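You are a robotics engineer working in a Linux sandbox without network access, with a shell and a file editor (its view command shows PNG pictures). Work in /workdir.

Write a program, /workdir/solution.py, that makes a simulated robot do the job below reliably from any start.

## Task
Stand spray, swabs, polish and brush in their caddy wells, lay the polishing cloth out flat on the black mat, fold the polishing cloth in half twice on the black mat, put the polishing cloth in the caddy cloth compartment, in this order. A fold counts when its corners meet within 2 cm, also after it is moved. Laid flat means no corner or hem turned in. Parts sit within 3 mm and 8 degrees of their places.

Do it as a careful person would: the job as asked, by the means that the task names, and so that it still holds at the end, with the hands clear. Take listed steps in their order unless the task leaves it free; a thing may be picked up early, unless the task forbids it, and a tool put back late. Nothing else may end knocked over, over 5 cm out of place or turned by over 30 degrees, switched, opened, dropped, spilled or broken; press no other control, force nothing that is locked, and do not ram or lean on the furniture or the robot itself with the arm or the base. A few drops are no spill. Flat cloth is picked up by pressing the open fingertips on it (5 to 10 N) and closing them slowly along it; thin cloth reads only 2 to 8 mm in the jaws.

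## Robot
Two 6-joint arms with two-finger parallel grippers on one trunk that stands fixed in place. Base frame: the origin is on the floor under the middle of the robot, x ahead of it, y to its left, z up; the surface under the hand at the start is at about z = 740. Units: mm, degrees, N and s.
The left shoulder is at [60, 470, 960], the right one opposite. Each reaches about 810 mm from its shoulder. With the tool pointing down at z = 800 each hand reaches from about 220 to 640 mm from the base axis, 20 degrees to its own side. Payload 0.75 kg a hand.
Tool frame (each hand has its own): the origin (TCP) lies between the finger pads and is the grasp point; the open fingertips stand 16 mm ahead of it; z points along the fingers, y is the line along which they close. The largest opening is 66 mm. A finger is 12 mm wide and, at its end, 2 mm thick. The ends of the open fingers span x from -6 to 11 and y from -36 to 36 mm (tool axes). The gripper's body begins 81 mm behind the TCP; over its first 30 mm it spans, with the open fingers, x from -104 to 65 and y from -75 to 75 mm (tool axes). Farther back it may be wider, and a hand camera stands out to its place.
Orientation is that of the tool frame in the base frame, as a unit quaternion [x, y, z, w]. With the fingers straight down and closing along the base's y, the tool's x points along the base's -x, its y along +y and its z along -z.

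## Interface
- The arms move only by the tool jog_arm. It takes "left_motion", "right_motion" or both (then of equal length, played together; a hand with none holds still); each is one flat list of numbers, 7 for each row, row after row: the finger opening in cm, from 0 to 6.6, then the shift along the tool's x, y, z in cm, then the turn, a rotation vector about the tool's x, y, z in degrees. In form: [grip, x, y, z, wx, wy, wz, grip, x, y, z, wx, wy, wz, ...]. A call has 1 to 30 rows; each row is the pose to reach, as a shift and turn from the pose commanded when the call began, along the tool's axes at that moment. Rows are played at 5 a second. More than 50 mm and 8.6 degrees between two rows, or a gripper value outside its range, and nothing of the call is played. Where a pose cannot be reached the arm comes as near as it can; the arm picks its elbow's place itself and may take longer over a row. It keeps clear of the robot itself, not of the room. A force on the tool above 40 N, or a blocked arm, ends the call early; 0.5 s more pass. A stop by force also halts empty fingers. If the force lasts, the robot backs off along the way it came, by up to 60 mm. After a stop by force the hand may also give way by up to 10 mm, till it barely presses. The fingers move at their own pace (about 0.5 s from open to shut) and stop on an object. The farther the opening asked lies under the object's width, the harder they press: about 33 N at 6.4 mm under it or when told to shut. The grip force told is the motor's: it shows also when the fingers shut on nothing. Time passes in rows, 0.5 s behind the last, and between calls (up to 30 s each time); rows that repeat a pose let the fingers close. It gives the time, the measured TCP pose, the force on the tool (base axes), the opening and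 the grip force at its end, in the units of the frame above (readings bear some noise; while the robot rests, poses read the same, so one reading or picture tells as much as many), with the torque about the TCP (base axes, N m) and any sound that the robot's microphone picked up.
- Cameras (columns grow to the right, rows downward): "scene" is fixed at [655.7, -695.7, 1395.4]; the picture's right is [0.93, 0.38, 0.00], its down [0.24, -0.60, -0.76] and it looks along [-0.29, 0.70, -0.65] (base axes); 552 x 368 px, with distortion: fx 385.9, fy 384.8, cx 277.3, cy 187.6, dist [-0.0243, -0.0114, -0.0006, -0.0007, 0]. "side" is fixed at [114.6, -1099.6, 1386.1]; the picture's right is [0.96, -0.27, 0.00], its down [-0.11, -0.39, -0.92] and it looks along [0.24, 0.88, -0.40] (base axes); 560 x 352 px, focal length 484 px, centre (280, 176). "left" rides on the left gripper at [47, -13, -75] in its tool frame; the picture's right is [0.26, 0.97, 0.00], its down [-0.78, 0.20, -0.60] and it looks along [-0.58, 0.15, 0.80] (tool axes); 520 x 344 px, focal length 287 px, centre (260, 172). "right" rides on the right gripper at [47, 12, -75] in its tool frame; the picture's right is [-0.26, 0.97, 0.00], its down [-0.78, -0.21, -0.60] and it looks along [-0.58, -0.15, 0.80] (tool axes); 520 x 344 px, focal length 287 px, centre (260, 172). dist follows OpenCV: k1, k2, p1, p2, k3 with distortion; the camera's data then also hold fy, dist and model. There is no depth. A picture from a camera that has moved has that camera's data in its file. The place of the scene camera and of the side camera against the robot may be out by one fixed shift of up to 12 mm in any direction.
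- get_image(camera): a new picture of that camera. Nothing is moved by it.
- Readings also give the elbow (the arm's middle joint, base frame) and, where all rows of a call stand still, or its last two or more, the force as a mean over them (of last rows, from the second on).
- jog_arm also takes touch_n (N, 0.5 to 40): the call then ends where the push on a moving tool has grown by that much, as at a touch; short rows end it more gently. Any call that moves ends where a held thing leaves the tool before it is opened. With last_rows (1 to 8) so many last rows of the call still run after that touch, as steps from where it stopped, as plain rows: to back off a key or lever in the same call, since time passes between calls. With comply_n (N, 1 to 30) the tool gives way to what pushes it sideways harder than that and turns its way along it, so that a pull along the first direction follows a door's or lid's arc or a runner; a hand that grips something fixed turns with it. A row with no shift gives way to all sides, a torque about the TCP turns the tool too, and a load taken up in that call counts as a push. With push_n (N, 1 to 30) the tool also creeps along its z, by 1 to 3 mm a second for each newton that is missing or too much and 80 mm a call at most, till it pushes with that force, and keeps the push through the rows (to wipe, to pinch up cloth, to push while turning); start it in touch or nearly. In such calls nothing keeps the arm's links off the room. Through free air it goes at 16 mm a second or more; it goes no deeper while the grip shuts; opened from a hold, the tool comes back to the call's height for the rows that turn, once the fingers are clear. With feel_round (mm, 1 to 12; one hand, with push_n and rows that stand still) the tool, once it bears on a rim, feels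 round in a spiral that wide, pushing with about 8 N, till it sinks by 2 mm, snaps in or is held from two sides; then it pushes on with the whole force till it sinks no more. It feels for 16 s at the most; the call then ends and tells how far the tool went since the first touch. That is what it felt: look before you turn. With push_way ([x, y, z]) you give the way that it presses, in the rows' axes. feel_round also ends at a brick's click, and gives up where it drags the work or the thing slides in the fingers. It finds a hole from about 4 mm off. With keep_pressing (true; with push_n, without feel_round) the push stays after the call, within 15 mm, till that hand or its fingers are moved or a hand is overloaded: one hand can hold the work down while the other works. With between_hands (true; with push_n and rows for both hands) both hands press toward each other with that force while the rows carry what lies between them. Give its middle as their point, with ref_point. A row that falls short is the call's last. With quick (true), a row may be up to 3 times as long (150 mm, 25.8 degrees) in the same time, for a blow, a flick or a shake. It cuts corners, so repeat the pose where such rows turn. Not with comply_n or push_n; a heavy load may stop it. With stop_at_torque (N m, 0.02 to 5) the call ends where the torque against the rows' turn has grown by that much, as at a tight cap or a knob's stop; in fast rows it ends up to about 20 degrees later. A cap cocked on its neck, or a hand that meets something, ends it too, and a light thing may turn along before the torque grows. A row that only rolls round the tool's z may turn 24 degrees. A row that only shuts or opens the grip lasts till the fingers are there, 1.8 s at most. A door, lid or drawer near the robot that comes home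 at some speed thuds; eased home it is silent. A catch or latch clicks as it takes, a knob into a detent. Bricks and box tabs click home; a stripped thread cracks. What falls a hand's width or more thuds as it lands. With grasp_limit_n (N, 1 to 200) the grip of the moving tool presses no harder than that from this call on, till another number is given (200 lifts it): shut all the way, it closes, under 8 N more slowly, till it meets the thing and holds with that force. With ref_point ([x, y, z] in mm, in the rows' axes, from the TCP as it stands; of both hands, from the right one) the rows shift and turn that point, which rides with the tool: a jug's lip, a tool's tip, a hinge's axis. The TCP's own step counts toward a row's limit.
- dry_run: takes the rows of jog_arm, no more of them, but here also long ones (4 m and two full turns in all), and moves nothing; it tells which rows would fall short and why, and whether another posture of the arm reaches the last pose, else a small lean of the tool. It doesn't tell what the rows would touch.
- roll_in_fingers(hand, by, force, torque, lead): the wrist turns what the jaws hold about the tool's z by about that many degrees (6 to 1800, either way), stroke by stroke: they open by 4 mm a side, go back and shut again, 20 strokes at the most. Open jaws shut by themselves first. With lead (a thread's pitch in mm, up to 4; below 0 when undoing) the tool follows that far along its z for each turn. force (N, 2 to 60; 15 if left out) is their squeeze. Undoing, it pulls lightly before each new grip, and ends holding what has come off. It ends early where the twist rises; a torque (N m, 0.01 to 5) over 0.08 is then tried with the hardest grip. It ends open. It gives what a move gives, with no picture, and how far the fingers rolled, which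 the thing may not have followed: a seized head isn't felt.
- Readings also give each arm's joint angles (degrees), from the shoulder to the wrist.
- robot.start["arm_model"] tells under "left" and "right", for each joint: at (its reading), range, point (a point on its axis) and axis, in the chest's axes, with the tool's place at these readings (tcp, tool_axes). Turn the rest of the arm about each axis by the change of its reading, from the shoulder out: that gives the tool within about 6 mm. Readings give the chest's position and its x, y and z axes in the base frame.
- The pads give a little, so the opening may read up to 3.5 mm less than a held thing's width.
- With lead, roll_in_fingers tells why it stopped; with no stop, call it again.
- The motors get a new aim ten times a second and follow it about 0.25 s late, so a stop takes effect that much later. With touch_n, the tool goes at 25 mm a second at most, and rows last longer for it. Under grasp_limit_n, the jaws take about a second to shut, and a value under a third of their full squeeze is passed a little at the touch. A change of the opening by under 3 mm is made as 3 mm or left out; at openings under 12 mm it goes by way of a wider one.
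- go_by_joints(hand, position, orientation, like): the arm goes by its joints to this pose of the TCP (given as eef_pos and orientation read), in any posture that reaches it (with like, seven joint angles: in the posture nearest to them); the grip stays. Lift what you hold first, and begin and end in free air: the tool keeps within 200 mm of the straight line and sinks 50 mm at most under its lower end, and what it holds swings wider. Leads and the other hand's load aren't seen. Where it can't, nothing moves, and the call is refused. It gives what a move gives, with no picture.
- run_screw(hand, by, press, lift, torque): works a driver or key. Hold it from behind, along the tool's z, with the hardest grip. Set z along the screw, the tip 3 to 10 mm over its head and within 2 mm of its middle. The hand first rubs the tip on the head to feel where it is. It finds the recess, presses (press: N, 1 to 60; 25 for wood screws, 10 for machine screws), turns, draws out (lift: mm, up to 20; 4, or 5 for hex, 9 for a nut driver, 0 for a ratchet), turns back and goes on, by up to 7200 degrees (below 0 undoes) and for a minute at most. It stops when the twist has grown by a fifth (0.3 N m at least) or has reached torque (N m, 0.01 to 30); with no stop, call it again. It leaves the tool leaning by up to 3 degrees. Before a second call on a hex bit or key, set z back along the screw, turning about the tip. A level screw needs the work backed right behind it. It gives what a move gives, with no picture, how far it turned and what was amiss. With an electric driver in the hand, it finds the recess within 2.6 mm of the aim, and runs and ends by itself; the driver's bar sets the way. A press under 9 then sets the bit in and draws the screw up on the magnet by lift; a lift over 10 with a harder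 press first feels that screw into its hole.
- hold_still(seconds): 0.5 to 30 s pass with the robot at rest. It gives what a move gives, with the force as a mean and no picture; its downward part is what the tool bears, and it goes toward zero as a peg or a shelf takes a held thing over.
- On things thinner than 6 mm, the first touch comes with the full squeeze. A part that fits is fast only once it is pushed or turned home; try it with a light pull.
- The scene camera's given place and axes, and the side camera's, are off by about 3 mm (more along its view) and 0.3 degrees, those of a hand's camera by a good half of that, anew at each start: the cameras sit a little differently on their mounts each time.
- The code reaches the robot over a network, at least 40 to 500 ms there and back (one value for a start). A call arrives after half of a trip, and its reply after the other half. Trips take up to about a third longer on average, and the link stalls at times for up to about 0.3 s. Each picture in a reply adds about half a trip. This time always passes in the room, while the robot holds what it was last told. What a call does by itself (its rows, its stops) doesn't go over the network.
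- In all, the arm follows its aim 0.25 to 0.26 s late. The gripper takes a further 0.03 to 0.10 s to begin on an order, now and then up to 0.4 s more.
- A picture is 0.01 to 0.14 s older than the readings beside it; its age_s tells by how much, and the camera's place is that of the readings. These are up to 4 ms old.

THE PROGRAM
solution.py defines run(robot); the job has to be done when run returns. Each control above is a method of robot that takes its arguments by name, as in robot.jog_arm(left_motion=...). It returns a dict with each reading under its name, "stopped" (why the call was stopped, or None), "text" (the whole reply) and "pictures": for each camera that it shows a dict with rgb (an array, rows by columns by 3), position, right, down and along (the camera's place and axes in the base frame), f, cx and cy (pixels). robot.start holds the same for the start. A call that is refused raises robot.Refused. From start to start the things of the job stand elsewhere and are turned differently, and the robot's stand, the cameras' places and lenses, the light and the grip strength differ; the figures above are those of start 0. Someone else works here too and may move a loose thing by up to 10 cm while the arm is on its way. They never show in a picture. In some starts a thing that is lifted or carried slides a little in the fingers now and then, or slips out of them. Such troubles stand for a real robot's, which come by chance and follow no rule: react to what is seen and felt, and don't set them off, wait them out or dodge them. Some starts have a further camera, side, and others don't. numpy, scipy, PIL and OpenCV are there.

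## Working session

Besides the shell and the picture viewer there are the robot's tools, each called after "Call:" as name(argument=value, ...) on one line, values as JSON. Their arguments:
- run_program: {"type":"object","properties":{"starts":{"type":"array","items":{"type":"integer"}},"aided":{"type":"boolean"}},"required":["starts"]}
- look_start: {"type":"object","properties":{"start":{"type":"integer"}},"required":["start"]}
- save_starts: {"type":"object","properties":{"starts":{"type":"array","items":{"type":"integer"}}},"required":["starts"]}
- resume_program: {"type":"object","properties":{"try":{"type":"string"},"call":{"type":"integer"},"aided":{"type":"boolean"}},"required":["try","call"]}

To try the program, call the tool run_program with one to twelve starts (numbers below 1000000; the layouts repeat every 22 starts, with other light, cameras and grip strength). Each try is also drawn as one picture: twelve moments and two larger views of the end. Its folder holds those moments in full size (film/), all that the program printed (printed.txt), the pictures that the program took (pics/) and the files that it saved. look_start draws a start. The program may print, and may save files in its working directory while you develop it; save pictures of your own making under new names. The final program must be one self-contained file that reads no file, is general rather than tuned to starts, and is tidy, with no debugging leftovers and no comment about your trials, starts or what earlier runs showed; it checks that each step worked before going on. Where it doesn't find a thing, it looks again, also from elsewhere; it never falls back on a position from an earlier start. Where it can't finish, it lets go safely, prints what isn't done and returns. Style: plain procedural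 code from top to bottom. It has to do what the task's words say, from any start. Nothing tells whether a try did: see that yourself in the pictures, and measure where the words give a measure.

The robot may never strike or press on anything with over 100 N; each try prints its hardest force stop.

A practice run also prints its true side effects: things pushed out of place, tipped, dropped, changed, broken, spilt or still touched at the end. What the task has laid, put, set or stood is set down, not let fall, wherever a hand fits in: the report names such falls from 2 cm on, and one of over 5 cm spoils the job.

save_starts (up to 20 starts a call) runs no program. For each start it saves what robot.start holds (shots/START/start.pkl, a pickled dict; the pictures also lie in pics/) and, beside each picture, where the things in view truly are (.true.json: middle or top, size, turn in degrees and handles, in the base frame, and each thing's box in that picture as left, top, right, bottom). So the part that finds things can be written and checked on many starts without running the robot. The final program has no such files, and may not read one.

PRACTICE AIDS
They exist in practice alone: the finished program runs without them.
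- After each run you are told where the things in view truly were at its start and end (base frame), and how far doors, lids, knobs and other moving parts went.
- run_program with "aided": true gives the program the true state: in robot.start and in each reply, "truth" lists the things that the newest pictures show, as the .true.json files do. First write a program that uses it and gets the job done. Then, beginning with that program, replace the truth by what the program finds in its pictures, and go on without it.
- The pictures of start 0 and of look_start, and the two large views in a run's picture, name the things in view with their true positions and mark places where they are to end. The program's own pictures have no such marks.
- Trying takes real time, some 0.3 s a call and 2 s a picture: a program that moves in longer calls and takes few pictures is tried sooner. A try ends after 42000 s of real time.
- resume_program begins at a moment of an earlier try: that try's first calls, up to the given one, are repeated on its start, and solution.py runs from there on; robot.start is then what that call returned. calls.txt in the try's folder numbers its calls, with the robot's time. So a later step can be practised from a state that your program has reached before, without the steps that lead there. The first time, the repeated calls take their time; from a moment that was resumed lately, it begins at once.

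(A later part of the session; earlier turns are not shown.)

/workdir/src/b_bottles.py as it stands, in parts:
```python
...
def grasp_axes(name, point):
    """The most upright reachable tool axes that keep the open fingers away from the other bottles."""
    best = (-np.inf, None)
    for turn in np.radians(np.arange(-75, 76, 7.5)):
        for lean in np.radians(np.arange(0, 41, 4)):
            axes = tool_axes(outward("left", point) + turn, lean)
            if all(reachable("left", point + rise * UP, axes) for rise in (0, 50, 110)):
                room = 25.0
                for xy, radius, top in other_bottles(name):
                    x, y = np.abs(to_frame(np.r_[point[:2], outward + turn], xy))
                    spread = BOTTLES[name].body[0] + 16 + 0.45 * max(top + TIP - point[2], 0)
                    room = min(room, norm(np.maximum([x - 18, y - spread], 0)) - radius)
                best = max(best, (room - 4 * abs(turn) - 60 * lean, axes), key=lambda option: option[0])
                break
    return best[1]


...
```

```bash
cd /workdir && cat src/a_core.py
```

```text
"""Stands four bottles in their caddy wells, then spreads, folds and stows the polishing cloth.

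Lengths are in mm and angles in radians unless a name says otherwise. Poses are true poses in the
base frame: the arms' joint offsets are estimated from the edges of the mat and the caddy.
"""
from itertools import permutations, product, takewhile
from types import SimpleNamespace

import cv2
import numpy as np
from scipy.ndimage import gaussian_filter1d, map_coordinates, maximum_filter1d
from scipy.spatial.transform import Rotation

HANDS = ("left", "right")
UP = np.array([0.0, 0.0, 1.0])
TABLE = 740.0
OPEN = 66.0
TIP = 16.0
SHOULDER = {"left": np.array([60.0, 470.0, 960.0]), "right": np.array([60.0, -470.0, 960.0])}
UPPER_ARM = np.array([59.55, 0.0, 300.0])
FOREARM = 300.0
WRIST_TO_TCP = 200.0
REACH = 588.0
TRUNK_FRONT, TRUNK_SIDE, TRUNK_TOP = 226.0, 300.0, 1045.0
HAND_CAMERA = {"left": (np.array([47.0, -13.0, -75.0]), np.array([-0.577, 0.154, 0.802])),
               "right": (np.array([47.0, 13.0, -75.0]), np.array([-0.577, -0.154, 0.802]))}

MAT_HALF = np.array([235.0, 198.0])
CADDY_HALF = np.array([102.0, 142.0])
CADDY_TOP = TABLE + 26.0
CADDY_FLOOR = TABLE + 4.0
COMPARTMENT = np.array([0.0, -40.0])
# x, y and radius of each well in the caddy's frame
WELLS = {"spray": (73.5, 99.4, 16.35), "swabs": (23.5, 99.4, 13.45),
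         "polish": (-24.3, 99.4, 12.5), "brush": (-69.15, 99.4, 9.5)}

# Layout of the estimated state: per hand six joint offsets and the camera's turn and shift,
# the scene camera's turn and shift, and x, y and yaw of the mat and of the caddy.
SLOT = {"left": slice(0, 12), "right": slice(12, 24), "scene": slice(24, 30),
        "mat": slice(30, 33), "caddy": slice(33, 36)}
HAND_SIGMA = np.r_[[0.017] * 3, [0.045] * 3, [0.003] * 3, [1.5] * 3]
STATE_SIGMA = np.r_[HAND_SIGMA, HAND_SIGMA, [0.006] * 3, [7.0] * 3, [15.0, 15.0, 0.04] * 2]
JOINT_PLAY = 0.002

S = SimpleNamespace()


class Unfinished(Exception):
    """A step could not be done."""


# ---------------------------------------------------------------- geometry

def rot(vector):
    return Rotation.from_rotvec(vector).as_matrix()


def rotvec(matrix):
    return Rotation.from_matrix(matrix).as_rotvec()


def rz(a):
    return np.array([[np.cos(a), -np.sin(a), 0], [np.sin(a), np.cos(a), 0], [0, 0, 1]])


def ry(a):
    return np.array([[np.cos(a), 0, np.sin(a)], [0, 1, 0], [-np.sin(a), 0, np.cos(a)]])


def norm(v):
    return np.linalg.norm(v, axis=-1)


def unit(v):
    return v / (norm(v)[..., None] + 1e-9)


def heading(v):
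    return np.arctan2(v[1], v[0])


def direction(a):
    return np.array([np.cos(a), np.sin(a)])


def wrap(a):
    return (a + np.pi) % (2 * np.pi) - np.pi


def ramp(value, low, high):
    return np.clip((value - low) / (high - low), 0, 1)


def at(xy, z):
    xy = np.asarray(xy, float)[..., :2]
    return np.concatenate([xy, np.broadcast_to(z, xy.shape[:-1])[..., None]], -1)


def from_frame(frame, xy):
    return np.asarray(xy, float) @ rz(frame[2])[:2, :2].T + frame[:2]


def to_frame(frame, xy):
    return (np.asarray(xy, float)[..., :2] - frame[:2]) @ rz(frame[2])[:2, :2]


def frame(body):
    return S.x[SLOT[body]]


def tool_axes(yaw, lean=0.0):
    """Fingers down, leaning towards the heading yaw and closing level, across that heading."""
    return rz(yaw) @ ry(np.pi - lean)


def outward(hand, point):
    """The heading from the hand's shoulder to a point."""
    return heading(point[:2] - SHOULDER[hand][:2])


def tipped(axes, way, angle):
    """Tips the fingers towards the heading way."""
    return rot(angle * np.array([np.sin(way), -np.cos(way), 0])) @ axes


def leaning(hand, point, yaw, lean):
    """Fingers closing across the heading yaw, then leaning away from the shoulder."""
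    return tipped(tool_axes(yaw), outward(hand, point), lean)


def forward(hand, q):
    upper = rz(q[0]) @ ry(q[1])
    lower = upper @ ry(q[2])
    axes = lower @ rz(q[3]) @ ry(q[4]) @ rz(q[5])
    return SHOULDER[hand] + upper @ UPPER_ARM + FOREARM * lower[:, 2] + WRIST_TO_TCP * axes[:, 2], axes


def inverse(hand, p, axes):
    wrist = p - WRIST_TO_TCP * axes[:, 2] - SHOULDER[hand]
    a, b, d = norm(UPPER_ARM), FOREARM, norm(wrist)
    slope = np.arctan2(norm(wrist[:2]), wrist[2])
    upper = slope - np.arccos(np.clip((a * a + d * d - b * b) / (2 * a * d), -1, 1))
    lower = slope + np.arccos(np.clip((b * b + d * d - a * a) / (2 * b * d), -1, 1))
    shoulder = upper - np.arctan2(UPPER_ARM[0], UPPER_ARM[2])
    rest = (rz(heading(wrist)) @ ry(lower)).T @ axes
    roll = wrap(2 * heading(rest[:, 2])) / 2
    rest = rz(-roll) @ rest
    return np.array([heading(wrist), shoulder, lower - shoulder, roll,
                     np.arctan2(rest[0, 2], rest[2, 2]), np.arctan2(rest[1, 0], rest[1, 1])])


def reachable(hand, p, axes):
    """The pose lies well inside the arm's range and away from the stretched wrist."""
    if not 190 < norm(p - WRIST_TO_TCP * axes[:, 2] - SHOULDER[hand]) < REACH:
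        return False
    q = np.degrees(inverse(hand, p, axes))
    p, axes = as_read(hand, p, axes)
    x, y, z = p - WRIST_TO_TCP * axes[:, 2]
    at_trunk = x < TRUNK_FRONT and abs(y) < TRUNK_SIDE and z < TRUNK_TOP
    return not at_trunk and q[1] < 66 and 10 < q[4] < 118 and abs(q[3]) < 70 and abs(q[5]) < 160


def offset_pose(hand, q, offsets, p, axes):
    """Carries a pose that rides on the hand along with a change of the joint angles q."""
    (p0, axes0), (p1, axes1) = forward(hand, q), forward(hand, q + offsets)
    turn = axes1 @ axes0.T
    return p1 + turn @ (p - p0), turn @ axes


# ---------------------------------------------------------------- moving the arms

def joints(hand):
    q = np.radians(S.reading[hand + "_joint angles"])[[0, 1, 3, 4, 5, 6]]
    return q * [-1, 1, 1, -1, 1, -1] if hand == "left" else q


def pose(hand):
    """Where the tool truly is."""
    axes = Rotation.from_quat(S.reading[hand + "_orientation"]).as_matrix()
    return offset_pose(hand, joints(hand), S.x[SLOT[hand]][:6], np.array(S.reading[hand + "_eef_pos"]), axes)


def as_read(hand, p, axes):
    return offset_pose(hand, inverse(hand, p, axes), -S.x[SLOT[hand]][:6], p, axes)


def aim(hand):
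    """The true pose that the present command stands for."""
    p, axes = S.command[hand]
    return offset_pose(hand, inverse(hand, p, axes), S.x[SLOT[hand]][:6], p, axes)


def rebase(hand, gain=1.0, turn_gain=0.0):
    """Takes a share of the tool's lag behind its command into the following moves."""
    p, axes = S.command[hand]
    read_axes = Rotation.from_quat(S.reading[hand + "_orientation"]).as_matrix()
    S.command[hand] = (p + gain * (np.array(S.reading[hand + "_eef_pos"]) - p),
                       rot(turn_gain * rotvec(read_axes @ axes.T)) @ axes)


def grip_width(hand):
    return S.reading[hand + "_grip_width"]


def play(rows, **options):
    """Plays rows of (position, axes, opening) for each hand; returns why it stopped, or None."""
    for first in range(0, max(map(len, rows.values())), 30):
        motions, last = {}, {}
        for hand, poses in rows.items():
            p0, axes0 = S.command[hand]
            motion = []
            for p, axes, opening in poses[first:first + 30]:
                p, axes = as_read(hand, p, axes)
                motion += [opening / 10, *(axes0.T @ (p - p0) / 10), *np.degrees(rotvec(axes0.T @ axes))]
                last[hand] = (p, axes), opening
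            motions[hand + "_motion"] = [float(v) for v in motion]
        S.reading = S.robot.jog_arm(**motions, **options)
        for hand in rows:
            S.command[hand], S.opening[hand] = last[hand]
            if S.reading["stopped"]:
                rebase(hand, 1.0, 1.0)
        if S.reading["stopped"]:
            return S.reading["stopped"]
    return None


def move(paths, speed=200.0, openings=None, **options):
    """Moves one or both hands in step along straight lines through lists of (position, axes)."""
    rows = {hand: [] for hand in paths}
    now = {hand: aim(hand) for hand in paths}
    for goals in zip(*paths.values()):
        goals = dict(zip(paths, goals))
        turns = {hand: rotvec(goals[hand][1] @ now[hand][1].T) for hand in paths}
        count = max(max(norm(goals[hand][0] - now[hand][0]) / (speed / 5), norm(turns[hand]) / 0.125)
                    for hand in paths)
        for hand, (p, axes) in now.items():
            opening = float((openings or {}).get(hand, S.opening[hand]))
            for s in np.linspace(0, 1, int(count) + 2)[1:]:
                rows[hand].append((p + s * (goals[hand][0] - p), rot(s * turns[hand]) @ axes, opening))
        now = goals
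    return play(rows, **options)


def go(hand, p, axes=None, speed=200.0, opening=None, **options):
    axes = aim(hand)[1] if axes is None else axes
    openings = None if opening is None else {hand: opening}
    return move({hand: [(np.asarray(p, float), axes)]}, speed, openings, **options)


def settle(goals, tolerance=1.5, tries=4):
    """Works off the joints' friction until each hand is at its (position, axes)."""
    for _ in range(tries):
        if all(norm(pose(hand)[0] - goal[0]) < tolerance for hand, goal in goals.items()):
            break
        for hand in goals:
            rebase(hand, 0.85, 0.5)
        move({hand: [goal] for hand, goal in goals.items()})


def set_grip(hand, opening, rows=3, **options):
    play({hand: [(*aim(hand), opening)] * rows}, **options)


def travel(hand, p, axes, clear, speed=200.0, opening=None):
    """Goes to a pose by way of the height clear."""
    p0, axes0 = aim(hand)
    path = [(at(p0, clear), axes0)] if p0[2] < clear - 5 else []
    path += [(at(p, clear), axes)] if p[2] < clear - 5 else []
    stopped = move({hand: path + [(p, axes)]}, speed, None if opening is None else {hand: opening})
    if not stopped:
        rebase(hand, 0.4, 0.3)
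    return stopped


def park(*hands):
    """Takes the empty hands back to their own sides, high above the table, and opens them."""
    paths = {}
    for hand in hands:
        p, axes = aim(hand)
        side = np.sign(SHOULDER[hand][1])
        inward = at(unit(SHOULDER[hand][:2] - p[:2]), 0) * 25 * (norm(SHOULDER[hand][:2] - p[:2]) > 500)
        paths[hand] = [(at(p + inward, max(p[2], TABLE + 160)), axes),
                       (np.array([330.0, side * 340, TABLE + 290]), tool_axes(-side * 0.45))]
    move(paths, openings={hand: OPEN for hand in hands})


# ---------------------------------------------------------------- cameras

def finger_free(hand, opening, shape):
    """The pixels of a hand camera that its fingers do not cover."""
    a = np.array([263 - 1.45 * opening, 107 - 0.36 * opening])
    b = np.array([263 + 1.40 * opening, 107 + 0.35 * opening])
    shut = OPEN - opening
    fingers = [[a + [8, -8], [0, np.interp(opening, [40, 66], [104, 84])], [0, 344],
                [56 + 2.9 * shut, 344], a + [9, 30]],
               [b + [0, -9], [520, 208 - 0.27 * shut], [520, 344], [371 - 1.9 * shut, 344], b + [-19, 20]]]
    free = np.ones(shape, np.float32)
    for outline in fingers:
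        cv2.fillPoly(free, [np.round(outline).astype(np.int32)], 0)
    return free if hand == "left" else np.ascontiguousarray(free[:, ::-1])


def make_view(name, picture):
    rgb = (picture["rgb"] * S.balance[name]).astype(np.float32)
    mean = rgb.mean(2) + 10
    view = SimpleNamespace(
        name=name, raw=picture["rgb"], rgb=rgb, light=mean, colourful=(rgb.max(2) - rgb.min(2)) / mean,
        warm=(rgb[..., 0] - rgb[..., 2]) / mean, free=np.ones(mean.shape, np.float32),
        f=np.array([picture["f"], picture.get("fy", picture["f"])]),
        centre=np.array([picture["cx"], picture["cy"]]) - 0.5, dist=picture.get("dist", np.zeros(5)),
        given=(np.array(picture["position"], float), Rotation.from_matrix(
            np.array([picture["right"], picture["down"], picture["along"]]).T).as_matrix()))
    if name in HANDS:
        view.q = joints(name)
        view.free = finger_free(name, grip_width(name), mean.shape)
        if grip_width(name) > OPEN - 1:
            # the mounts vary, so pixels next to the grey fingers count only once they have shown a colour
            S.lit[name] = np.maximum(S.lit[name], view.free * (view.colourful > 0.45) * (mean > 100))
            view.free = np.maximum(cv2.erode(view.free, np.ones((33, 11))), cv2.erode(S.lit[name], np.ones((3, 3))))
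    view.p, view.axes = camera_pose(view, S.x)
    return view


def camera_pose(view, x, play_in_joints=0.0):
    own = x[SLOT[view.name]]
    p, axes = view.given
    p, axes = p + axes @ own[-3:], axes @ rot(own[-6:-3])
    return offset_pose(view.name, view.q, own[:6] + play_in_joints, p, axes) if view.name in HANDS else (p, axes)


def project(view, points, camera=None):
    p, axes = camera or (view.p, view.axes)
    local = (points - p) @ axes
    depth = np.maximum(local[..., 2], 1.0)
    x, y = local[..., 0] / depth, local[..., 1] / depth
    k1, k2, p1, p2, k3 = view.dist
    r = np.minimum(x * x + y * y, 1.5)
    radial = 1 + r * (k1 + r * (k2 + r * k3))
    return np.stack([x * radial + 2 * p1 * x * y + p2 * (r + 2 * x * x),
                     y * radial + p1 * (r + 2 * y * y) + 2 * p2 * x * y], -1) * view.f + view.centre


def sample(image, pixels, order=1):
    return map_coordinates(image, [pixels[..., 1], pixels[..., 0]], order=order, mode="constant")


def table_grid(centre, half, step):
    xs, ys = (np.arange(c - h, c + h + step / 2, step) for c, h in zip(centre, half))
    return np.stack(np.meshgrid(xs, ys, indexing="ij"), -1)


def view_pose(hand, target, distance, yaw=None, row=0.0):
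    """The steepest reachable pose whose camera sees the target from this distance.

    row turns the line of sight from the picture's middle towards its top (radians).
    """
    place, along = HAND_CAMERA[hand]
    sight = place + distance * unit(along + row * np.array([0.78, 1.3 * -along[1], 0.6]))
    yaw = outward(hand, target) if yaw is None else yaw
    for lean in np.radians(np.arange(-24, 40, 4)):
        axes = leaning(hand, target, yaw, lean)
        if reachable(hand, target - axes @ sight, axes):
            return target - axes @ sight, axes
    return None


# ---------------------------------------------------------------- mat, caddy and self-calibration

def outline(half, step):
    """Points on a rectangle's sides, with their outward normals."""
    points, normals = [], []
    for normal in np.array([[1.0, 0], [-1, 0], [0, 1], [0, -1]]):
        length = half @ np.abs(normal[::-1])
        for s in np.linspace(6 - length, length - 6, int(2 * length / step)):
            points.append(normal * half + s * normal[::-1])
            normals.append(normal)
    return np.array(points), np.array(normals)


def landmarks(view):
    """Edge points of mat, caddy and wells: rows of x, y, normal, z and kind (0 mat, 1 caddy, 2 well)."""
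    points, normals = outline(MAT_HALF + 0.3, 10)
    rows = [np.c_[points, normals, np.full(len(points), TABLE), np.zeros(len(points))]]
    points, normals = outline(CADDY_HALF - 0.4, 7)
    wall_seen = ((to_frame(frame("caddy"), view.p) - points) * normals).sum(1) > 0
    rows.append(np.c_[points, normals, np.where(wall_seen, TABLE, CADDY_TOP), np.ones(len(points))])
    normals = direction(np.arange(24) * np.pi / 12).T
    for name, (x, y, radius) in WELLS.items():
        if name not in S.filled:
            rows.append(np.c_[[x, y] + radius * normals, normals, np.full(24, CADDY_TOP), np.full(24, 2)])
    return np.vstack(rows if S.caddy_known else rows[:1])


def landmark_points(marks, x, shift=0.0):
    xy = marks[:, :2] + shift
    return at(np.where(marks[:, 5:] == 0, from_frame(x[SLOT["mat"]], xy), from_frame(x[SLOT["caddy"]], xy)),
              marks[:, 4])


def landmark_pixels(view, marks, x, camera):
    """The landmarks' pixels and their outward normals in the picture."""
    pixels = project(view, landmark_points(marks, x), camera)
    along = project(view, landmark_points(marks, x, marks[:, [3, 2]] * [-1, 1]), camera) - pixels
    return pixels, unit(along[:, ::-1] * [-1, 1])


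def strongest_step(profiles, allowed, offsets, least):
    """Sub-pixel place of the best rising step in each profile (sampled at half pixels)."""
    rise = np.where(allowed, profiles[:, 8:-4] - profiles[:, 4:-8], 0)
    offsets = offsets[6:-6]
    peak = (rise >= np.roll(rise, 1, 1)) & (rise >= np.roll(rise, -1, 1))
    score = peak * np.minimum(rise, 3 * least + 0.2 * rise) * (1 - 0.5 * (offsets / offsets[-1]) ** 2)
    best = score[:, 1:-1].argmax(1) + 1
    rows = np.arange(len(rise))
    a, b, c = rise[rows, best - 1], rise[rows, best], rise[rows, best + 1]
    found = (score[rows, best] > least) & (a > 0) & (c > 0)
    return found, offsets[best] + 0.5 * np.clip((a - c) / (2 * (a - 2 * b + c) - 1e-6), -0.5, 0.5)


def measure_landmarks(view, marks, x, camera, span):
    """Searches across each edge; returns which could be seen, which were found, and where."""
    pixels, normals = landmark_pixels(view, marks, x, camera)
    offsets = np.arange(-span - 3, span + 3.1, 0.5)
    lines = pixels[:, None] + normals[:, None] * offsets[:, None]
    kind = marks[:, 5:]
    red, light = sample(view.rgb[..., 0], lines), sample(view.light, lines)
    profiles = np.where(kind == 0, red, np.where(kind == 1, red - sample(view.rgb[..., 2], lines), 2 * light))
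    free, grey = sample(view.free, lines) > 0.99, sample(view.colourful, lines) < 0.35
    outside = np.where(kind == 2, grey[:, 12:] & (light[:, 12:] < 190), sample(view.warm, lines)[:, 10:-2] > 0.15)
    found, shift = strongest_step(profiles, free[:, :-12] & free[:, 12:] & grey[:, :-12] & outside, offsets, 15)
    return free.all(1), found, pixels + normals * shift[:, None], normals


def jacobian(function, x, steps):
    base = function(x)
    return base, np.array([(function(x + step) - base) / step.sum() for step in np.diag(steps)]).T


def robust_fit(residual, x, prior, covariance, noise, outlier, rounds=3):
    """Gauss-Newton fit with a Gaussian prior; returns the estimate and its covariance."""
    information = np.linalg.inv(covariance)
    steps = 0.01 * np.sqrt(np.diag(covariance))
    for _ in range(rounds):
        r, slope = jacobian(residual, x, steps)
        weighted = slope.T / (1 + (r / outlier) ** 2) / noise ** 2
        hessian = weighted @ slope + information
        x = x - np.linalg.solve(hessian, weighted @ r + information @ (x - prior))
    return x, np.linalg.inv(hessian)


def coarse_turn(view, marks):
    """The turn of a hand camera that best lays the landmarks on the picture's edges."""
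    pixels, normals = landmark_pixels(view, marks, S.x, None)
    near = (np.abs(pixels - view.centre) < view.centre + 60).all(1) & (marks[:, 5] < 2)
    points, normals = landmark_points(marks, S.x)[near][::2], normals[near][::2]
    pivot = forward(view.name, view.q)[0]
    steps = np.radians(np.arange(-9, 9.1, 1.0))
    turns = np.stack(np.meshgrid(steps, steps, steps), -1).reshape(-1, 3)
    pixels = project(view, (points - pivot) @ rot(turns) + pivot)
    colour = cv2.GaussianBlur(np.clip(view.warm, 0.1, 0.4) / 0.3, (0, 0), 2)
    grey = cv2.GaussianBlur((view.colourful < 0.3).astype(np.float32), (0, 0), 2)
    inner, outer = pixels - 3 * normals, pixels + 3 * normals
    fit = (sample(colour, outer, 0) - sample(colour, inner, 0)) * sample(grey, inner, 0) - 0.1
    score = (fit * sample(view.free, inner, 0) * sample(view.free, outer, 0)).sum(1) - 10 * norm(turns)
    turn = rot(turns[score.argmax()])
    return pivot + turn @ (view.p - pivot), turn @ view.axes


def calibrate(view):
    """Refines the state and the view's pose from the edges in it; notes which share of them fits."""
    marks = landmarks(view)
    size = len(S.x)
    prior = np.r_[S.x, np.zeros(6)]
    covariance = np.diag(np.r_[np.zeros(size), np.full(6, JOINT_PLAY ** 2)])
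    covariance[:size, :size] = S.covariance
    camera, spans = (view.p, view.axes), (7, 4, 2.5)
    if view.name not in S.calibrated:
        camera, spans = coarse_turn(view, marks) if view.name in HANDS else camera, (12, 7, 4, 2.5)
    x = prior
    for span in spans:
        seen, found, pixels, normals = measure_landmarks(view, marks, x, camera, span)

        def residual(v):
            predicted = project(view, landmark_points(marks[found], v), camera_pose(view, v, v[size:]))
            return ((predicted - pixels[found]) * normals[found]).sum(1)

        if span == 12:
            x, _ = robust_fit(residual, x, prior, covariance, 4.0, 100.0, 2)
        x, fitted = robust_fit(residual, x, prior, covariance, span / 3, span / 5)
        camera = camera_pose(view, x, x[size:])
    good = found.copy()
    good[found] = np.abs(residual(x)) < 1.0
    view.hits = [int((good & (marks[:, 5] == kind)).sum()) for kind in range(3)]
    view.expected = [int((seen & (marks[:, 5] == kind)).sum()) for kind in range(3)]
    view.surprise = (x - prior) @ np.linalg.solve(covariance, x - prior)
    view.fits = good.sum() >= max(15, 0.3 * seen.sum()) and view.surprise < 60
    if not view.fits and sum(view.expected) > 20: dbg("cal", view.name, view.hits, view.expected, view.surprise, view.fits)
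    if view.fits:
        S.x, S.covariance = x[:size], fitted[:size, :size]
        view.p, view.axes = camera
        S.calibrated.add(view.name)
        if not S.caddy_known:
            balance_white(view)
    return view


def balance_white(view):
    """Takes the mat's grey as the camera's neutral colour."""
    pixels = project(view, at(from_frame(frame("mat"), table_grid((0, 0), MAT_HALF - 15, 10)), TABLE))
    pixels = pixels[(sample(view.free, pixels) > 0.99) & (sample(view.colourful, pixels) < 0.35)]
    if len(pixels) > 50:
        grey = np.array([np.median(sample(view.rgb[..., k], pixels)) for k in range(3)])
        S.balance[view.name] = S.balance[view.name] * grey.mean() / grey


def snap(name):
    return make_view(name, S.robot.get_image(camera=name)["pictures"][name])


def look(name):
    return calibrate(snap(name))


def search_body(views, body):
    """Finds the mat or the caddy as a grey rectangle in coloured surroundings; returns pose and score."""
    step = 4.0
    grid = table_grid((500, 50), (480, 640), step)
    half, z = (MAT_HALF, TABLE) if body == "mat" else (CADDY_HALF, CADDY_TOP - 10)
    total = sum(sample(view.free * np.clip((view.colourful - 0.3) / 0.1, -1, 1), project(view, at(grid, z)))
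                for view in views)
    colour = np.clip(total, -1, 1).astype(np.float32)
    offsets = table_grid((0, 0), [step * int(norm(half) / step + 8)] * 2, step)
    best = (-np.inf, None)
    for yaw in np.radians(np.arange(-30, 31, 2)):
        beyond = (np.abs(to_frame(np.array([0, 0, yaw]), offsets)) - half).max(-1)
        kernel = 1.0 * ((beyond > 0) & (beyond < 16)) - 1.0 * ((beyond < 0) & (beyond > -16)) - 0.05 * (beyond < 0)
        score = cv2.filter2D(colour, -1, (kernel / np.abs(kernel).sum()).astype(np.float32),
                             borderType=cv2.BORDER_CONSTANT)
        i, j = np.unravel_index(score.argmax(), score.shape)
        if score[i, j] > best[0]:
            best = (score[i, j], np.r_[grid[i, j], yaw])
    return best[1], best[0]


def loosen(body, place, yaw):
    """Widens the uncertainty of a body that may have moved."""
    S.covariance[SLOT[body], SLOT[body]] += np.diag(np.array([place, place, yaw]) ** 2)


def snap_at(hand, target, distance, yaw=None, row=0.0):
    """Takes a hand's camera to where it sees the target, or a place nearer to its shoulder."""
    inward = at(unit(SHOULDER[hand][:2] - target[:2]), 0)
    for shift in (0, 40, -40, 80, -80, 120, 160, 200, 260):
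        goal = view_pose(hand, target + shift * inward, distance, yaw, row)
        if goal:
            travel(hand, *goal, clear=TABLE + 170)
            break
    return snap(hand)


def find_mat():
    """Finds the mat, and calibrates the cameras on its corners."""
    views = [snap("scene")]
    for attempt in range(2):
        S.x[SLOT["mat"]] = search_body(views, "mat")[0]
        if calibrate(views[0]).fits:
            break
        views = [snap("scene")] + [snap_at(hand, at((450, SHOULDER[hand][1] / 5), TABLE), 420) for hand in HANDS]
        park(*HANDS)
    for hand in HANDS:
        side = np.sign(SHOULDER[hand][1])
        for xy, distance, turn in (((-170, 150), 330, 0.0), ((130, 150), 400, 0.5), ((-170, 150), 260, -0.7)):
            target = at(from_frame(frame("mat"), np.multiply(xy, [1, side])), TABLE)
            calibrate(snap_at(hand, target, distance, outward(hand, target) + side * turn))
        park(hand)
        if hand not in S.calibrated:
            raise Unfinished("the black mat was not found")


def find_caddy():
    """Finds the caddy beside the mat from three places above it."""
    S.caddy_known = False
    for distance in (380, 440):
        views = [snap_at("left", at(from_frame(frame("mat"), xy), TABLE), distance, row=row)
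                 for xy, row in (((-60, 260), 0.1), ((60, 350), 0.25), ((-40, 430), 0.1))]
        S.x[SLOT["caddy"]], score = search_body(views, "caddy")
        S.covariance[SLOT["caddy"]] = S.covariance[:, SLOT["caddy"]] = 0
        loosen("caddy", 8, 0.04)
        S.caddy_known = True
        dbg("caddy", frame("caddy"), score, truth("disc") and truth("disc")["centre"])
        if sum(calibrate(view).hits[1] for view in views) > 50:
            return
        S.caddy_known = False
    raise Unfinished("the caddy was not found")


def begin(robot):
    S.robot, S.reading = robot, robot.start
    S.x, S.covariance = np.zeros(len(STATE_SIGMA)), np.diag(STATE_SIGMA ** 2)
    S.command = {hand: pose(hand) for hand in HANDS}
    S.opening = {hand: OPEN for hand in HANDS}
    S.balance = {name: np.ones(3) for name in (*HANDS, "scene")}
    S.lit = dict.fromkeys(HANDS, 0)
    S.calibrated, S.filled, S.bottles, S.caddy_known = set(), set(), {}, False
```

```bash
cd /workdir && sed -i 's/np.r_\[point\[:2\], outward + turn\]/np.r_[point[:2], outward("left", point) + turn]/' src/b_bottles.py && cat src/d_cloth.py
```

```text
# ---------------------------------------------------------------- spreading the cloth

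# distance from the end, height and roll of the hands while they lay down what hangs from them
SPREAD_PATH = ((360, 285, 0), (265, 230, 0), (75, 45, 0), (0, 28, 0))
HALF_PATH = ((205, 160, 0), (145, 125, 0.2), (35, 25, 0.4), (0, 18, 0.6))
QUARTER_PATH = ((190, 155, 0.7), (145, 115, 0.7), (90, 68, 0.7), (35, 25, 0.5), (0, 18, 0.5))
HEM, INSET, ALONG_HEM = 5.0, 23.0, 8.0
ASKEW, BACKWARDS = 0.52, 3.17


def on_mat(x, y):
    """The place x behind the nearest line of the mat on which the hands work, and y left of its middle."""
    return from_frame(frame("mat"), (max(20 - MAT_HALF[0], 242 - frame("mat")[0]) + x, y))


def best_y():
    """How far left of the mat's middle both hands work best, with the fingers clear of the caddy."""
    return np.clip(-40 - frame("mat")[1], -25, 10)


def within_reach(hand, xy):
    arm = xy - SHOULDER[hand][:2]
    return xy - unit(arm) * max(norm(arm) - 565, 0)


def lies_on_mat(cloth):
    return (np.abs(to_frame(frame("mat"), cloth.edge)) < MAT_HALF + 4).all()


def hem_end(corner, sign):
    """A corner as the end of the hem that leaves it anticlockwise (1) or clockwise (-1).

    Gives the point, and the headings along that hem and across it.
    """
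    return corner.point, corner.bisector - sign * np.pi / 4, corner.bisector + sign * np.pi / 4


def pinch_place(point, along, across):
    """Where to pinch beside the end of a hem, and the yaws that close across the hem."""
    return point + ALONG_HEM * direction(along) + INSET * direction(across), [along, along + np.pi]


def pull(cloth, corner, end):
    """Draws a corner over the mat to the place end; tells whether a hand could reach it."""
    for hand, sign in product(("right", "left"), (1, -1)):
        goal = within_reach(hand, end)
        turn = np.clip(0.7 * wrap(frame("mat")[2] - 0.9 - corner.bisector), -0.8, 0.8)
        grips = best_grips({hand: grip_options(hand, *pinch_place(*hem_end(corner, sign)), turn, goal)})
        if grips:
            if pinch(cloth, grips, 35.0, 45, thickest=9):
                ends = {hand: (goal, grips[hand][1] + turn, 0.0)}
                carry([(between(grips, ends, share), 25, 0) for share in (0.3, 0.6, 1)], None, 100)
                smooth_out(ends, hem_end(corner, sign)[2] + turn)
            return True
    return False


def uncurl(cloth):
    """Draws the cloth's nearest lobe away from its raised edge, so that a corner curled under there trails out.

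    The edge is raised where some view shows cloth outside it. Tells whether there was such an edge within reach.
    """
    tip = cloth.edge[cloth.edge[:, 0] < cloth.edge[:, 0].min() + 22].mean(0)
    xy = tip + V["depth"] * unit(cloth.middle - tip)
    outside = np.fmax.reduce(cloth_layers(cloth.views, cloth.edge - 6 * cloth.inward, TABLE + 2))
    raised = cloth.edge[(outside > 0.5) & (norm(cloth.edge - tip) < 65)]
    if len(raised) < 12:
        return False
    away = unit(unit(cloth.middle - xy) + V["weight"] * unit(xy - raised.mean(0)))
    xy = xy + V["extra"] * away
    dbg("TRY uncurl", len(raised), int(np.degrees(heading(away))), local(xy, heading(away), tip))
    for hand in HANDS[::-1]:
        if V["how"] == "pinch":
            grips = best_grips({hand: grip_options(hand, xy, [heading(away) + np.pi / 2, heading(away) - np.pi / 2])})
            if grips and pinch(cloth, grips, 35.0, 90, thickest=9):
                carry([(shifted(grips, -30 * away), 75, 0)], None, 60)
                dbg("TRY lifted", local(xy, heading(away), tip))
                carry([(shifted(grips, V["far"] * away), 20, 0)], None, 40)
                let_go(shifted(grips, V["far"] * away), heading(-away))
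        elif grips := best_grips({hand: grip_options(hand, xy, [outward(hand, xy)])}):
            stroke(cloth, grips, {hand: V["far"] * at(away, 0)})
        if grips:
            dbg("TRY after", local(xy, heading(away), tip))
            return True
    return False


def make_hold(score, places, length, facing, crosswise=None, thickest=9.0):
    """Two places to lift the cloth by, anticlockwise, with the promise of laying it flat and the length between them.

    crosswise is the added cost of closing along the hem rather than across it; None rules that out.
    """
    crosswise = 0.4 if crosswise is None and not facing else crosswise
    return SimpleNamespace(score=score, places=places, length=length, facing=facing, crosswise=crosswise,
                           thickest=thickest)


def spread(cloth, hold, goal=None):
    """Lifts the cloth at two places and lays it out on the mat; returns the step's name, or None if out of reach.

    A hem that faces the robot stays on its side. Otherwise the hands go away from the robot, so that the
    corners that hang lowest come to lie where they are best reached.
    """
    yaw = frame("mat")[2] + (0 if hold.facing else 0.15)
    middle = on_mat(25, best_y()) if hold.facing else on_mat(max(275, 545 - on_mat(0, 0)[0]), best_y() + 20)
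    middle, yaw = goal or (middle, yaw)
    for hands in (HANDS,) if hold.facing else (HANDS[::-1], HANDS):
        places, options, turns, corners = dict(zip(hands, hold.places)), {}, {}, {}
        if abs(wrap(heading(places["left"][0] - places["right"][0]) - np.pi / 2)) > 1.75:
            continue
        for hand in HANDS:
            point, along, across = places[hand]
            corners[hand] = middle + SIGN[hand] * hold.length / 2 * direction(yaw + np.pi / 2)
            turns[hand] = wrap(yaw - SIGN[hand] * np.pi / 2 - along)
            options[hand] = grip_options(hand, *pinch_place(point, along, across), turns[hand], corners[hand])
            if hold.crosswise is not None:
                options[hand] += [(cost + hold.crosswise, grip) for cost, grip in
                                  grip_options(hand, *pinch_place(point, across, along), turns[hand], corners[hand])]
        grips = best_grips(options, 23.0, (160, 285))
        if grips:
            S.held = [grip[0] for grip in grips.values()]
            if not pinch(cloth, grips, 35.0, 45, thickest=hold.thickest):
                return "miss"
            ends = {hand: (from_frame(np.r_[corners[hand], turns[hand]], xy - places[hand][0]), start + turns[hand], 0)
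                    for hand, (xy, start, _) in grips.items()}
            level = best_grips({hand: grip_options(hand, xy, [end]) for hand, (xy, end, _) in ends.items()})
            way = yaw if hold.facing else yaw + np.pi
            drag_lay(grips, level or ends, way, SPREAD_PATH)
            if level:
                smooth_out(level, way)
            else:
                let_go(ends, yaw, roll=0.0)
            S.held = list(corners.values())
            return "spread" if hold.facing else "turn"
    return None


def find_holds(cloth, corners):
    """Pairs of places at which two hands might lift the cloth.

    Best are both ends of a hem, then a corner and a place along its hem, then any two tips far apart.
    """
    holds, count = [], len(cloth.edge)

    def add(weights, score, places, length):
        holds.extend(make_hold(weight * score, places, length, facing) for weight, facing in zip(weights, (True, False)))

    for a, b in permutations(corners, 2):
        arc, chord, places = (b.index - a.index) % count, norm(a.point - b.point), [hem_end(a, 1), hem_end(b, -1)]
        hem = np.exp(-((arc - SIDE + 8) / 40) ** 2) * ramp(chord, 130, 245) ** 2 * ramp(chord, SIDE + 20, SIDE + 8)
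        add((1.6, 0.6), hem * a.quality * b.quality, places, SIDE - 3)
        if arc < count / 2 and chord > 180:
            add((0.006, 0.02), (chord / SIDE) ** 2 * (0.5 + a.quality + b.quality), places, min(chord - 15, 335))
    for corner, sign, arc in product(corners, (1, -1), range(280, 160, -22)):
        run = cloth.edge[(corner.index + sign * np.arange(arc)) % count]
        along = heading(run[-30] - run[-1])
        place = (run[-1], along, along - sign * np.pi / 2)
        innermost = pinch_place(*place)[0] + 16 * direction(place[2])
        if cv2.pointPolygonTest(cloth.edge.astype(np.float32), tuple(innermost), True) > 4:
            score = corner.quality * (arc / 280) ** 2 * ramp(norm(run[-1] - run[0]) / arc, 0.88, 0.97)
            add((0.07, 0.25), score, [hem_end(corner, sign), place][::sign], arc)
    return [hold for hold in holds if hold.score > 0.001]


def side_hold(cloth, box, side, score, facing, deeper=0.0, **options):
    """A hold at the ends of the straight part of the outline's near (0) or far (2) side, or that much deeper."""
    along = heading(box.corners[side] - box.corners[side - 1])
    across = along + np.pi / 2
    run, off = to_frame(np.r_[box.corners[side], along], cloth.edge).T
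    first, last = (cloth.edge[(sign * run - 4 * np.abs(off)).argmax()] + deeper * direction(across) for sign in (-1, 1))
    places = [(first, along, across), (last, along + np.pi, across)]
    return make_hold(score, places, min(norm(last - first), SIDE) - 3, facing, **options)


def near_side_whole(box, most):
    return box.sides[::2].min() > SIDE - 18 and max(box.hollow, *box.dents[::3]) < most


def open_up(cloth, box, last, dice):
    """Takes one step with a cloth that does not lie flat; returns its name.

    The places that were held last count for less, as they did not lead to a flat cloth. A turn has
    brought fresh corners near, so the next step spreads the cloth from there.
    """
    corners = find_corners(cloth)
    for corner in corners:
        fresh = min([ramp(norm(corner.point - xy), 40, 100) for xy in S.held], default=1)
        corner.blunt = corner.quality < 0.5
        corner.quality = (corner.quality + 0.05) * (0.3 + 0.7 * fresh) * dice.uniform(0.8, 1)
    corners.sort(key=lambda corner: -corner.quality)
    S.held = []
    dbg("corners", [(c.point, round(c.quality, 2), true_corner(c.point)) for c in corners if c.quality > 0.1 or true_corner(c.point)])
    for corner in corners if last in (None, "uncurl") else []:
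        inward = cloth.middle - corner.point
        if inward[0] > max(0.65 * norm(inward), 55 if last is None else 35):
            if corner.blunt and last is None and uncurl(cloth):
                return "uncurl"
            if pull(cloth, corner, on_mat(55, min(to_frame(frame("mat"), corner.point)[1] + 140, 120))):
                return "pull"
    holds = find_holds(cloth, corners)
    if last == "turn" and cloth.share > 0.6:
        holds.append(side_hold(cloth, box, 0, 0.08, True))
    elif last in ("draw", "iron") and cloth.share > 0.85:
        holds.append(side_hold(cloth, box, 0, 9, near_side_whole(box, 13) and dice.random() < 0.7))
    holds.sort(key=lambda hold: -hold.score * (0.02 if last == "turn" and not hold.facing else 1))
    for rank, hold in enumerate(holds):
        labels = [true_corner(place[0]) for place in hold.places]
        if step := spread(cloth, hold):
            dbg("hold", rank, hold.score, int(hold.length), labels)
            return step
    if any(pull(cloth, corner, on_mat(100, 0) + 0.3 * (corner.point - cloth.middle)) for corner in corners):
        return "pull"
    raise Unfinished("the cloth lies out of reach")


def draw_flat(cloth, box):
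    """Draws the cloth away by its far corners, which unrolls the near hem; tells whether there was room for it."""
    _, right, left, _ = box.corners
    along = unit(left - right)
    away = np.array([along[1], -along[0]])
    depth, side = to_frame(np.r_[(left + right) / 2, heading(away)], cloth.edge).T
    near = (depth < -SIDE / 2) & (cloth.inward @ away > 0.6)
    distance = np.clip(2 * (SIDE + depth[near].max()) + 20, 40, 110) if near.any() else 110
    x, y = to_frame(frame("mat"), (left + right) / 2)
    x = next(x for x in np.arange(min(x + distance, MAT_HALF[0] - 70), -400, -4)
             if norm(from_frame(frame("mat"), (x - SIDE / 2, best_y() + SIDE / 2)) - SHOULDER["left"][:2]) < 626)
    distance = x - to_frame(frame("mat"), (left + right) / 2)[0]
    y += np.clip(best_y() - y, -distance / 3, distance / 3)
    yaw = heading(away) + np.clip(wrap(frame("mat")[2] - heading(away)), -distance / 600, distance / 600)
    goal, now = np.r_[from_frame(frame("mat"), (x, y)), yaw], np.r_[(left + right) / 2, heading(away)]
    grips, shifts = {}, {}
    for hand, back in product(HANDS, range(110, 10, -8)):
        place = np.array([-back, SIGN[hand] * (norm(left - right) / 2 - 14)])
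        start, end = from_frame(now, place), from_frame(goal, place + [0, SIGN[hand] * (SIDE - norm(left - right)) / 2])
        options = grip_options(hand, end, [outward(hand, end)])
        if options and options[0][1][2] < 0.65 and reachable(hand, *tip_pose((start, *options[0][1][1:]))):
            grips[hand], shifts[hand] = (start, *options[0][1][1:]), at(end - start, 0)
    dbg("draw_flat", distance, {hand: (to_frame(now, grips[hand][0]), shifts[hand]) for hand in grips})
    if distance < 25 or len(grips) < 2:
        return False
    if stroke(cloth, grips, shifts):
        S.held = [xy + distance * away for xy in S.held]
    return True


def is_flat(cloth, box, slack):
    """No corner or hem is turned in, and no side falls short by more than slack."""
    return (cloth.share > 0.94 and box.hollow < 10 and box.dents.max() < 12 and box.sides.min() > SIDE - slack
            and lies_on_mat(cloth))


def flatten(cloth, box, history):
    """Takes one step with a cloth that lies nearly flat; returns its name, or None if none is of use.

    Ironing takes out the creases between the ends of the shorter diagonal.
    """
    recent = list(takewhile(lambda step: step in ("draw", "iron"), history[::-1]))
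    S.ironed = S.ironed if "iron" in recent else []
    far_side_whole = box.sides[1] > SIDE - 28 and box.dents[1:3].max() < (24 if "turn" in history else 12)
    if cloth.share > 0.8 and far_side_whole and not (near_side_whole(box, 9) and lies_on_mat(cloth)):
        if recent.count("draw") < 2 and draw_flat(cloth, box):
            return "draw"
    if cloth.share < 0.92 or box.dents[::3].max() > 14 or box.dents.max() > 24:
        return None
    diagonals = norm(box.tips[:2] - box.tips[2:])
    right = diagonals.argmin()
    slack = (box.sides.min() < SIDE - 14 or box.hollow > 10 or box.dents.max() > 12
             or right not in S.ironed and diagonals.min() < SIDE * np.sqrt(2) - 10)
    if slack and S.ironed.count(right) < 2 and stretch(cloth, box.tips[[right + 2, right]], 9, 24):
        S.ironed.append(right)
        return "iron"
    return None


# ---------------------------------------------------------------- folding and stowing the cloth

def line_grips(line, insets, end, across_end, stretch=0.0):
    """Grips at the ends of a fold's line (left end first), and the same grips with the line's middle at end."""
    across = heading(line[0] - line[1])
    turn = wrap(across_end - across)
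    places = {hand: xy - SIGN[hand] * inset * direction(across) for hand, xy, inset in zip(HANDS, line, insets)}
    span = norm(places["left"] - places["right"]) + stretch
    ends = {hand: end + SIGN[hand] * span / 2 * direction(across_end) for hand in HANDS}
    grips = best_grips({hand: grip_options(hand, places[hand], [across, across + np.pi], turn, ends[hand])
                        for hand in HANDS}, 24.0)
    return grips, grips and {hand: (ends[hand], yaw + turn, lean * (hand == "left"))
                             for hand, (_, yaw, lean) in grips.items()}


def fold_first(cloth, box):
    """Lifts the cloth by the middles of its side hems and lays it down doubled; returns the step's name.

    It is laid askew, so that both hands reach the next fold's line.
    """
    near_right, far_right, far_left, near_left = box.corners
    way = frame("mat")[2] - ASKEW
    middle = on_mat(np.clip(410 - on_mat(0, 0)[0], 135, 150), np.clip(-50 - frame("mat")[1], -24, -12))
    end = middle - SIDE / 4 * direction(way)
    creased = np.sign(np.mean([(xy - cloth.middle) @ direction(box.yaw) for xy in S.held] or [0]))
    line = [(near + far) / 2 + creased * 0.35 * np.clip(296 - side, 0, 12) * unit(far - near)
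            for near, far, side in ((near_left, far_left, box.sides[2]), (near_right, far_right, box.sides[0]))]
    dbg("line", creased, box.sides)
    grips, ends = line_grips(line, (HEM, HEM), end, way + np.pi / 2)
    if not grips:
        return None
    if not pinch(cloth, grips, 34.0, 170):
        return "miss"
    drag_lay(grips, ends, way, HALF_PATH)
    let_go(ends, way, roll=0.6)
    S.held, S.hem_way = [grip[0] for grip in ends.values()], way
    return "fold1"


def straighten(cloth, box):
    """Draws the ends of the doubled cloth apart, nearer to its shorter side; tells whether the hands reach them."""
    across, along = to_frame(np.r_[cloth.middle, box.yaw], cloth.edge).T
    for line in (np.clip(2 * (box.sides[3] - box.sides[1]), -40, 25), 0):
        ends = cloth.edge[[(SIGN[hand] * along - 2 * np.abs(across - line)).argmax() for hand in HANDS]]
        if stretch(cloth, ends, 20, (SIDE - norm(ends[0] - ends[1])) / 2 + 20):
            return True
    return False


def fold_second(cloth, box):
    """The left hand takes the spine and the right hand both layers of the open edge; returns the step's name."""
    near_right, far_right, far_left, near_left = box.corners
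    spine, hem = (near_left + near_right) / 2, (far_left + far_right) / 2 + unit(far_left - far_right)
    end = on_mat(max(150, 400 - on_mat(0, 0)[0]), np.clip(-45 - frame("mat")[1], -60, 80))
    grips, ends = line_grips([spine, hem], (7.0, 17.0), end, BACKWARDS - np.pi / 2, 8.0)
    if not grips:
        return None
    if failure := pinch_both_layers(cloth, grips):
        return failure
    dbg("half", [grip_width(hand) for hand in HANDS], snap("left") and "", mism())
    drag_lay(grips, ends, BACKWARDS, QUARTER_PATH)
    snap("left"); snap("right")
    let_go(ends, BACKWARDS, roll=0.5)
    S.held = [grip[0] for grip in ends.values()]
    return "fold2"


def unfold(cloth, box, folds, misses):
    """Opens the last fold again: spreads the cloth from the free hem of its top layer. Returns the step's name.

    Two layers in the jaws would stay folded, so after such a miss the hands pinch deeper and the other way round.
    """
    facing = direction(box.yaw)[0] < 0.4
    deeper = 12.5 * ((folds == 2) + 2 * (not facing) + misses)
    hold = side_hold(cloth, box, 2, 9, facing, deeper, crosswise=0.8 * (-1) ** misses,
                     thickest=2.95 if folds == 1 and misses < 2 else 9.0)
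    goal = (on_mat(14 + deeper, np.clip(40 - frame("mat")[1], 0, 105)), -0.24) if folds == 2 else None
    step = spread(cloth, hold, goal)
    dbg("TRY unfold", facing, deeper, int(hold.length), step)
    if step == "spread" and folds == 2:
        S.hem_way, step = goal[1] - np.pi / 2, "unfold"
    return step


def trail(points, towards):
    """The headings that a cloth takes up while it is drawn along these points."""
    headings = [towards]
    for step in np.diff(points, axis=0):
        headings.append(headings[-1] + norm(step) / 140 * np.sin(heading(step) - headings[-1]))
    return np.array(headings)


def stow(cloth, box):
    """Takes the folded cloth by its closed corner and draws it over the wall into the compartment."""
    closed, _, loose, _ = box.corners
    towards, final = heading(closed - loose), frame("caddy")[2] + np.pi / 4
    inner, force, height = 30.0, 4.0, 42.0
    opening, inward = inner + 10, -direction(towards)
    xy = closed + (inner - opening / 2) * inward
    start = closed + inner * inward
    end = from_frame(frame("caddy"), COMPARTMENT + [78, 84] - 0.5 * inner)
    routes = []
    for x, y in product(range(-150, -20, 10), range(-160, -20, 20)):
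        via = from_frame(frame("caddy"), (x, y))
        points = np.r_[np.linspace(start, via, 9), np.linspace(via, end, 9)[1:]]
        headings = trail(points, towards)
        routes.append((300 * abs(headings[-1] - final) + norm(via - start) + norm(end - via), points, headings))
    _, points, headings = min(routes, key=lambda route: route[0])
    dbg("route", to_frame(frame("caddy"), points[[0, 8, 16]]).ravel(), np.degrees(headings[[0, 8, 16]] - final))
    grips = best_grips({"left": grip_options("left", xy, [towards - np.pi / 2], final - towards, end)})
    if grips and pinch(cloth, grips, opening, 100, force, 9, at(inward, 0)):
        _, yaw, lean = grips["left"]
        ends = {"left": (end, yaw + final - towards, 0.0)}
        carry([({"left": (point, yaw + now - towards, lean * max(1 - k / 6, 0))}, height, 0.4 * ramp(k, 8, 13))
               for k, (point, now) in enumerate(zip(points, headings))], final, 60)
        dbg("lay", grip_width("left"), mism())
        let_go(ends, final, 16, 0.4)
    return bool(grips)


def is_half(cloth, box):
    return 0.44 < cloth.share < 0.56 and box.depth < 158 and 280 < box.width < 310 and box.dents.max() < 13


def is_quarter(cloth, box):
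    return 0.235 < cloth.share < 0.29 and max(box.depth, box.width) < 164.5 and box.dents[2] < 10 and box.dents.max() < 18


def in_compartment(cloth):
    dbg("in_compartment", to_frame(frame("caddy"), cloth.middle) - COMPARTMENT, (to_frame(frame("caddy"), cloth.edge) - COMPARTMENT).min(0), (to_frame(frame("caddy"), cloth.edge) - COMPARTMENT).max(0))
    return (np.abs(to_frame(frame("caddy"), cloth.middle) - COMPARTMENT) < 45).all()


def fold_and_stow_cloth():
    """Looks at the cloth, takes the step that its shape calls for, and looks again."""
    folds, history, dice = 0, [], np.random.default_rng(0)
    S.held, S.ironed, S.hem_way = [], [], frame("mat")[2] - ASKEW
    for _ in range(V["steps"]):
        park(*HANDS)
        loosen("caddy", 3, 0.02)
        cloth = see_cloth()
        if not cloth:
            raise Unfinished("the cloth was not found")
        folds = min(folds, 0 if cloth.share > 0.7 else 1 if cloth.share > 0.38 else 2)
        box = fit_box(cloth, (frame("mat")[2], S.hem_way, BACKWARDS)[folds])
        misses = len(list(takewhile(lambda step: step == "miss", history[::-1])))
        last = history[-1 - misses] if len(history) > misses else None
        report(history, cloth, box); checkpoint(str(len(history)), history=history, folds=folds)
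        if stop_here(history, cloth, box) or folds == 2 and in_compartment(cloth):
            return
        if last != "turn" and (step := flatten(cloth, box, history)):
            folds = 0
        elif last != "turn" and is_flat(cloth, box, 19) and (step := fold_first(cloth, box)):
            folds = 1
        elif folds and last in ("fold1", "straighten") and misses < 3 and is_half(cloth, box) and (step := fold_second(cloth, box)):
            folds = 2 if step == "fold2" else 1
        elif last in ("fold2", "stow") and is_quarter(cloth, box) and stow(cloth, box):
            step = "stow"
        elif folds == 1 and (last == "slip" or box.sides[1::2].min() < 286 and history[-2:] != 2 * ["straighten"]) and straighten(cloth, box):
            step = "straighten"
        elif folds and misses < 4 and (step := unfold(cloth, box, folds, misses)):
            folds *= step in ("miss", "unfold")
        else:
            folds, step = 0, open_up(cloth, fit_box(cloth, frame("mat")[2]), last, dice)
        history.append(step)
    raise Unfinished("the cloth is not folded and stowed")
```

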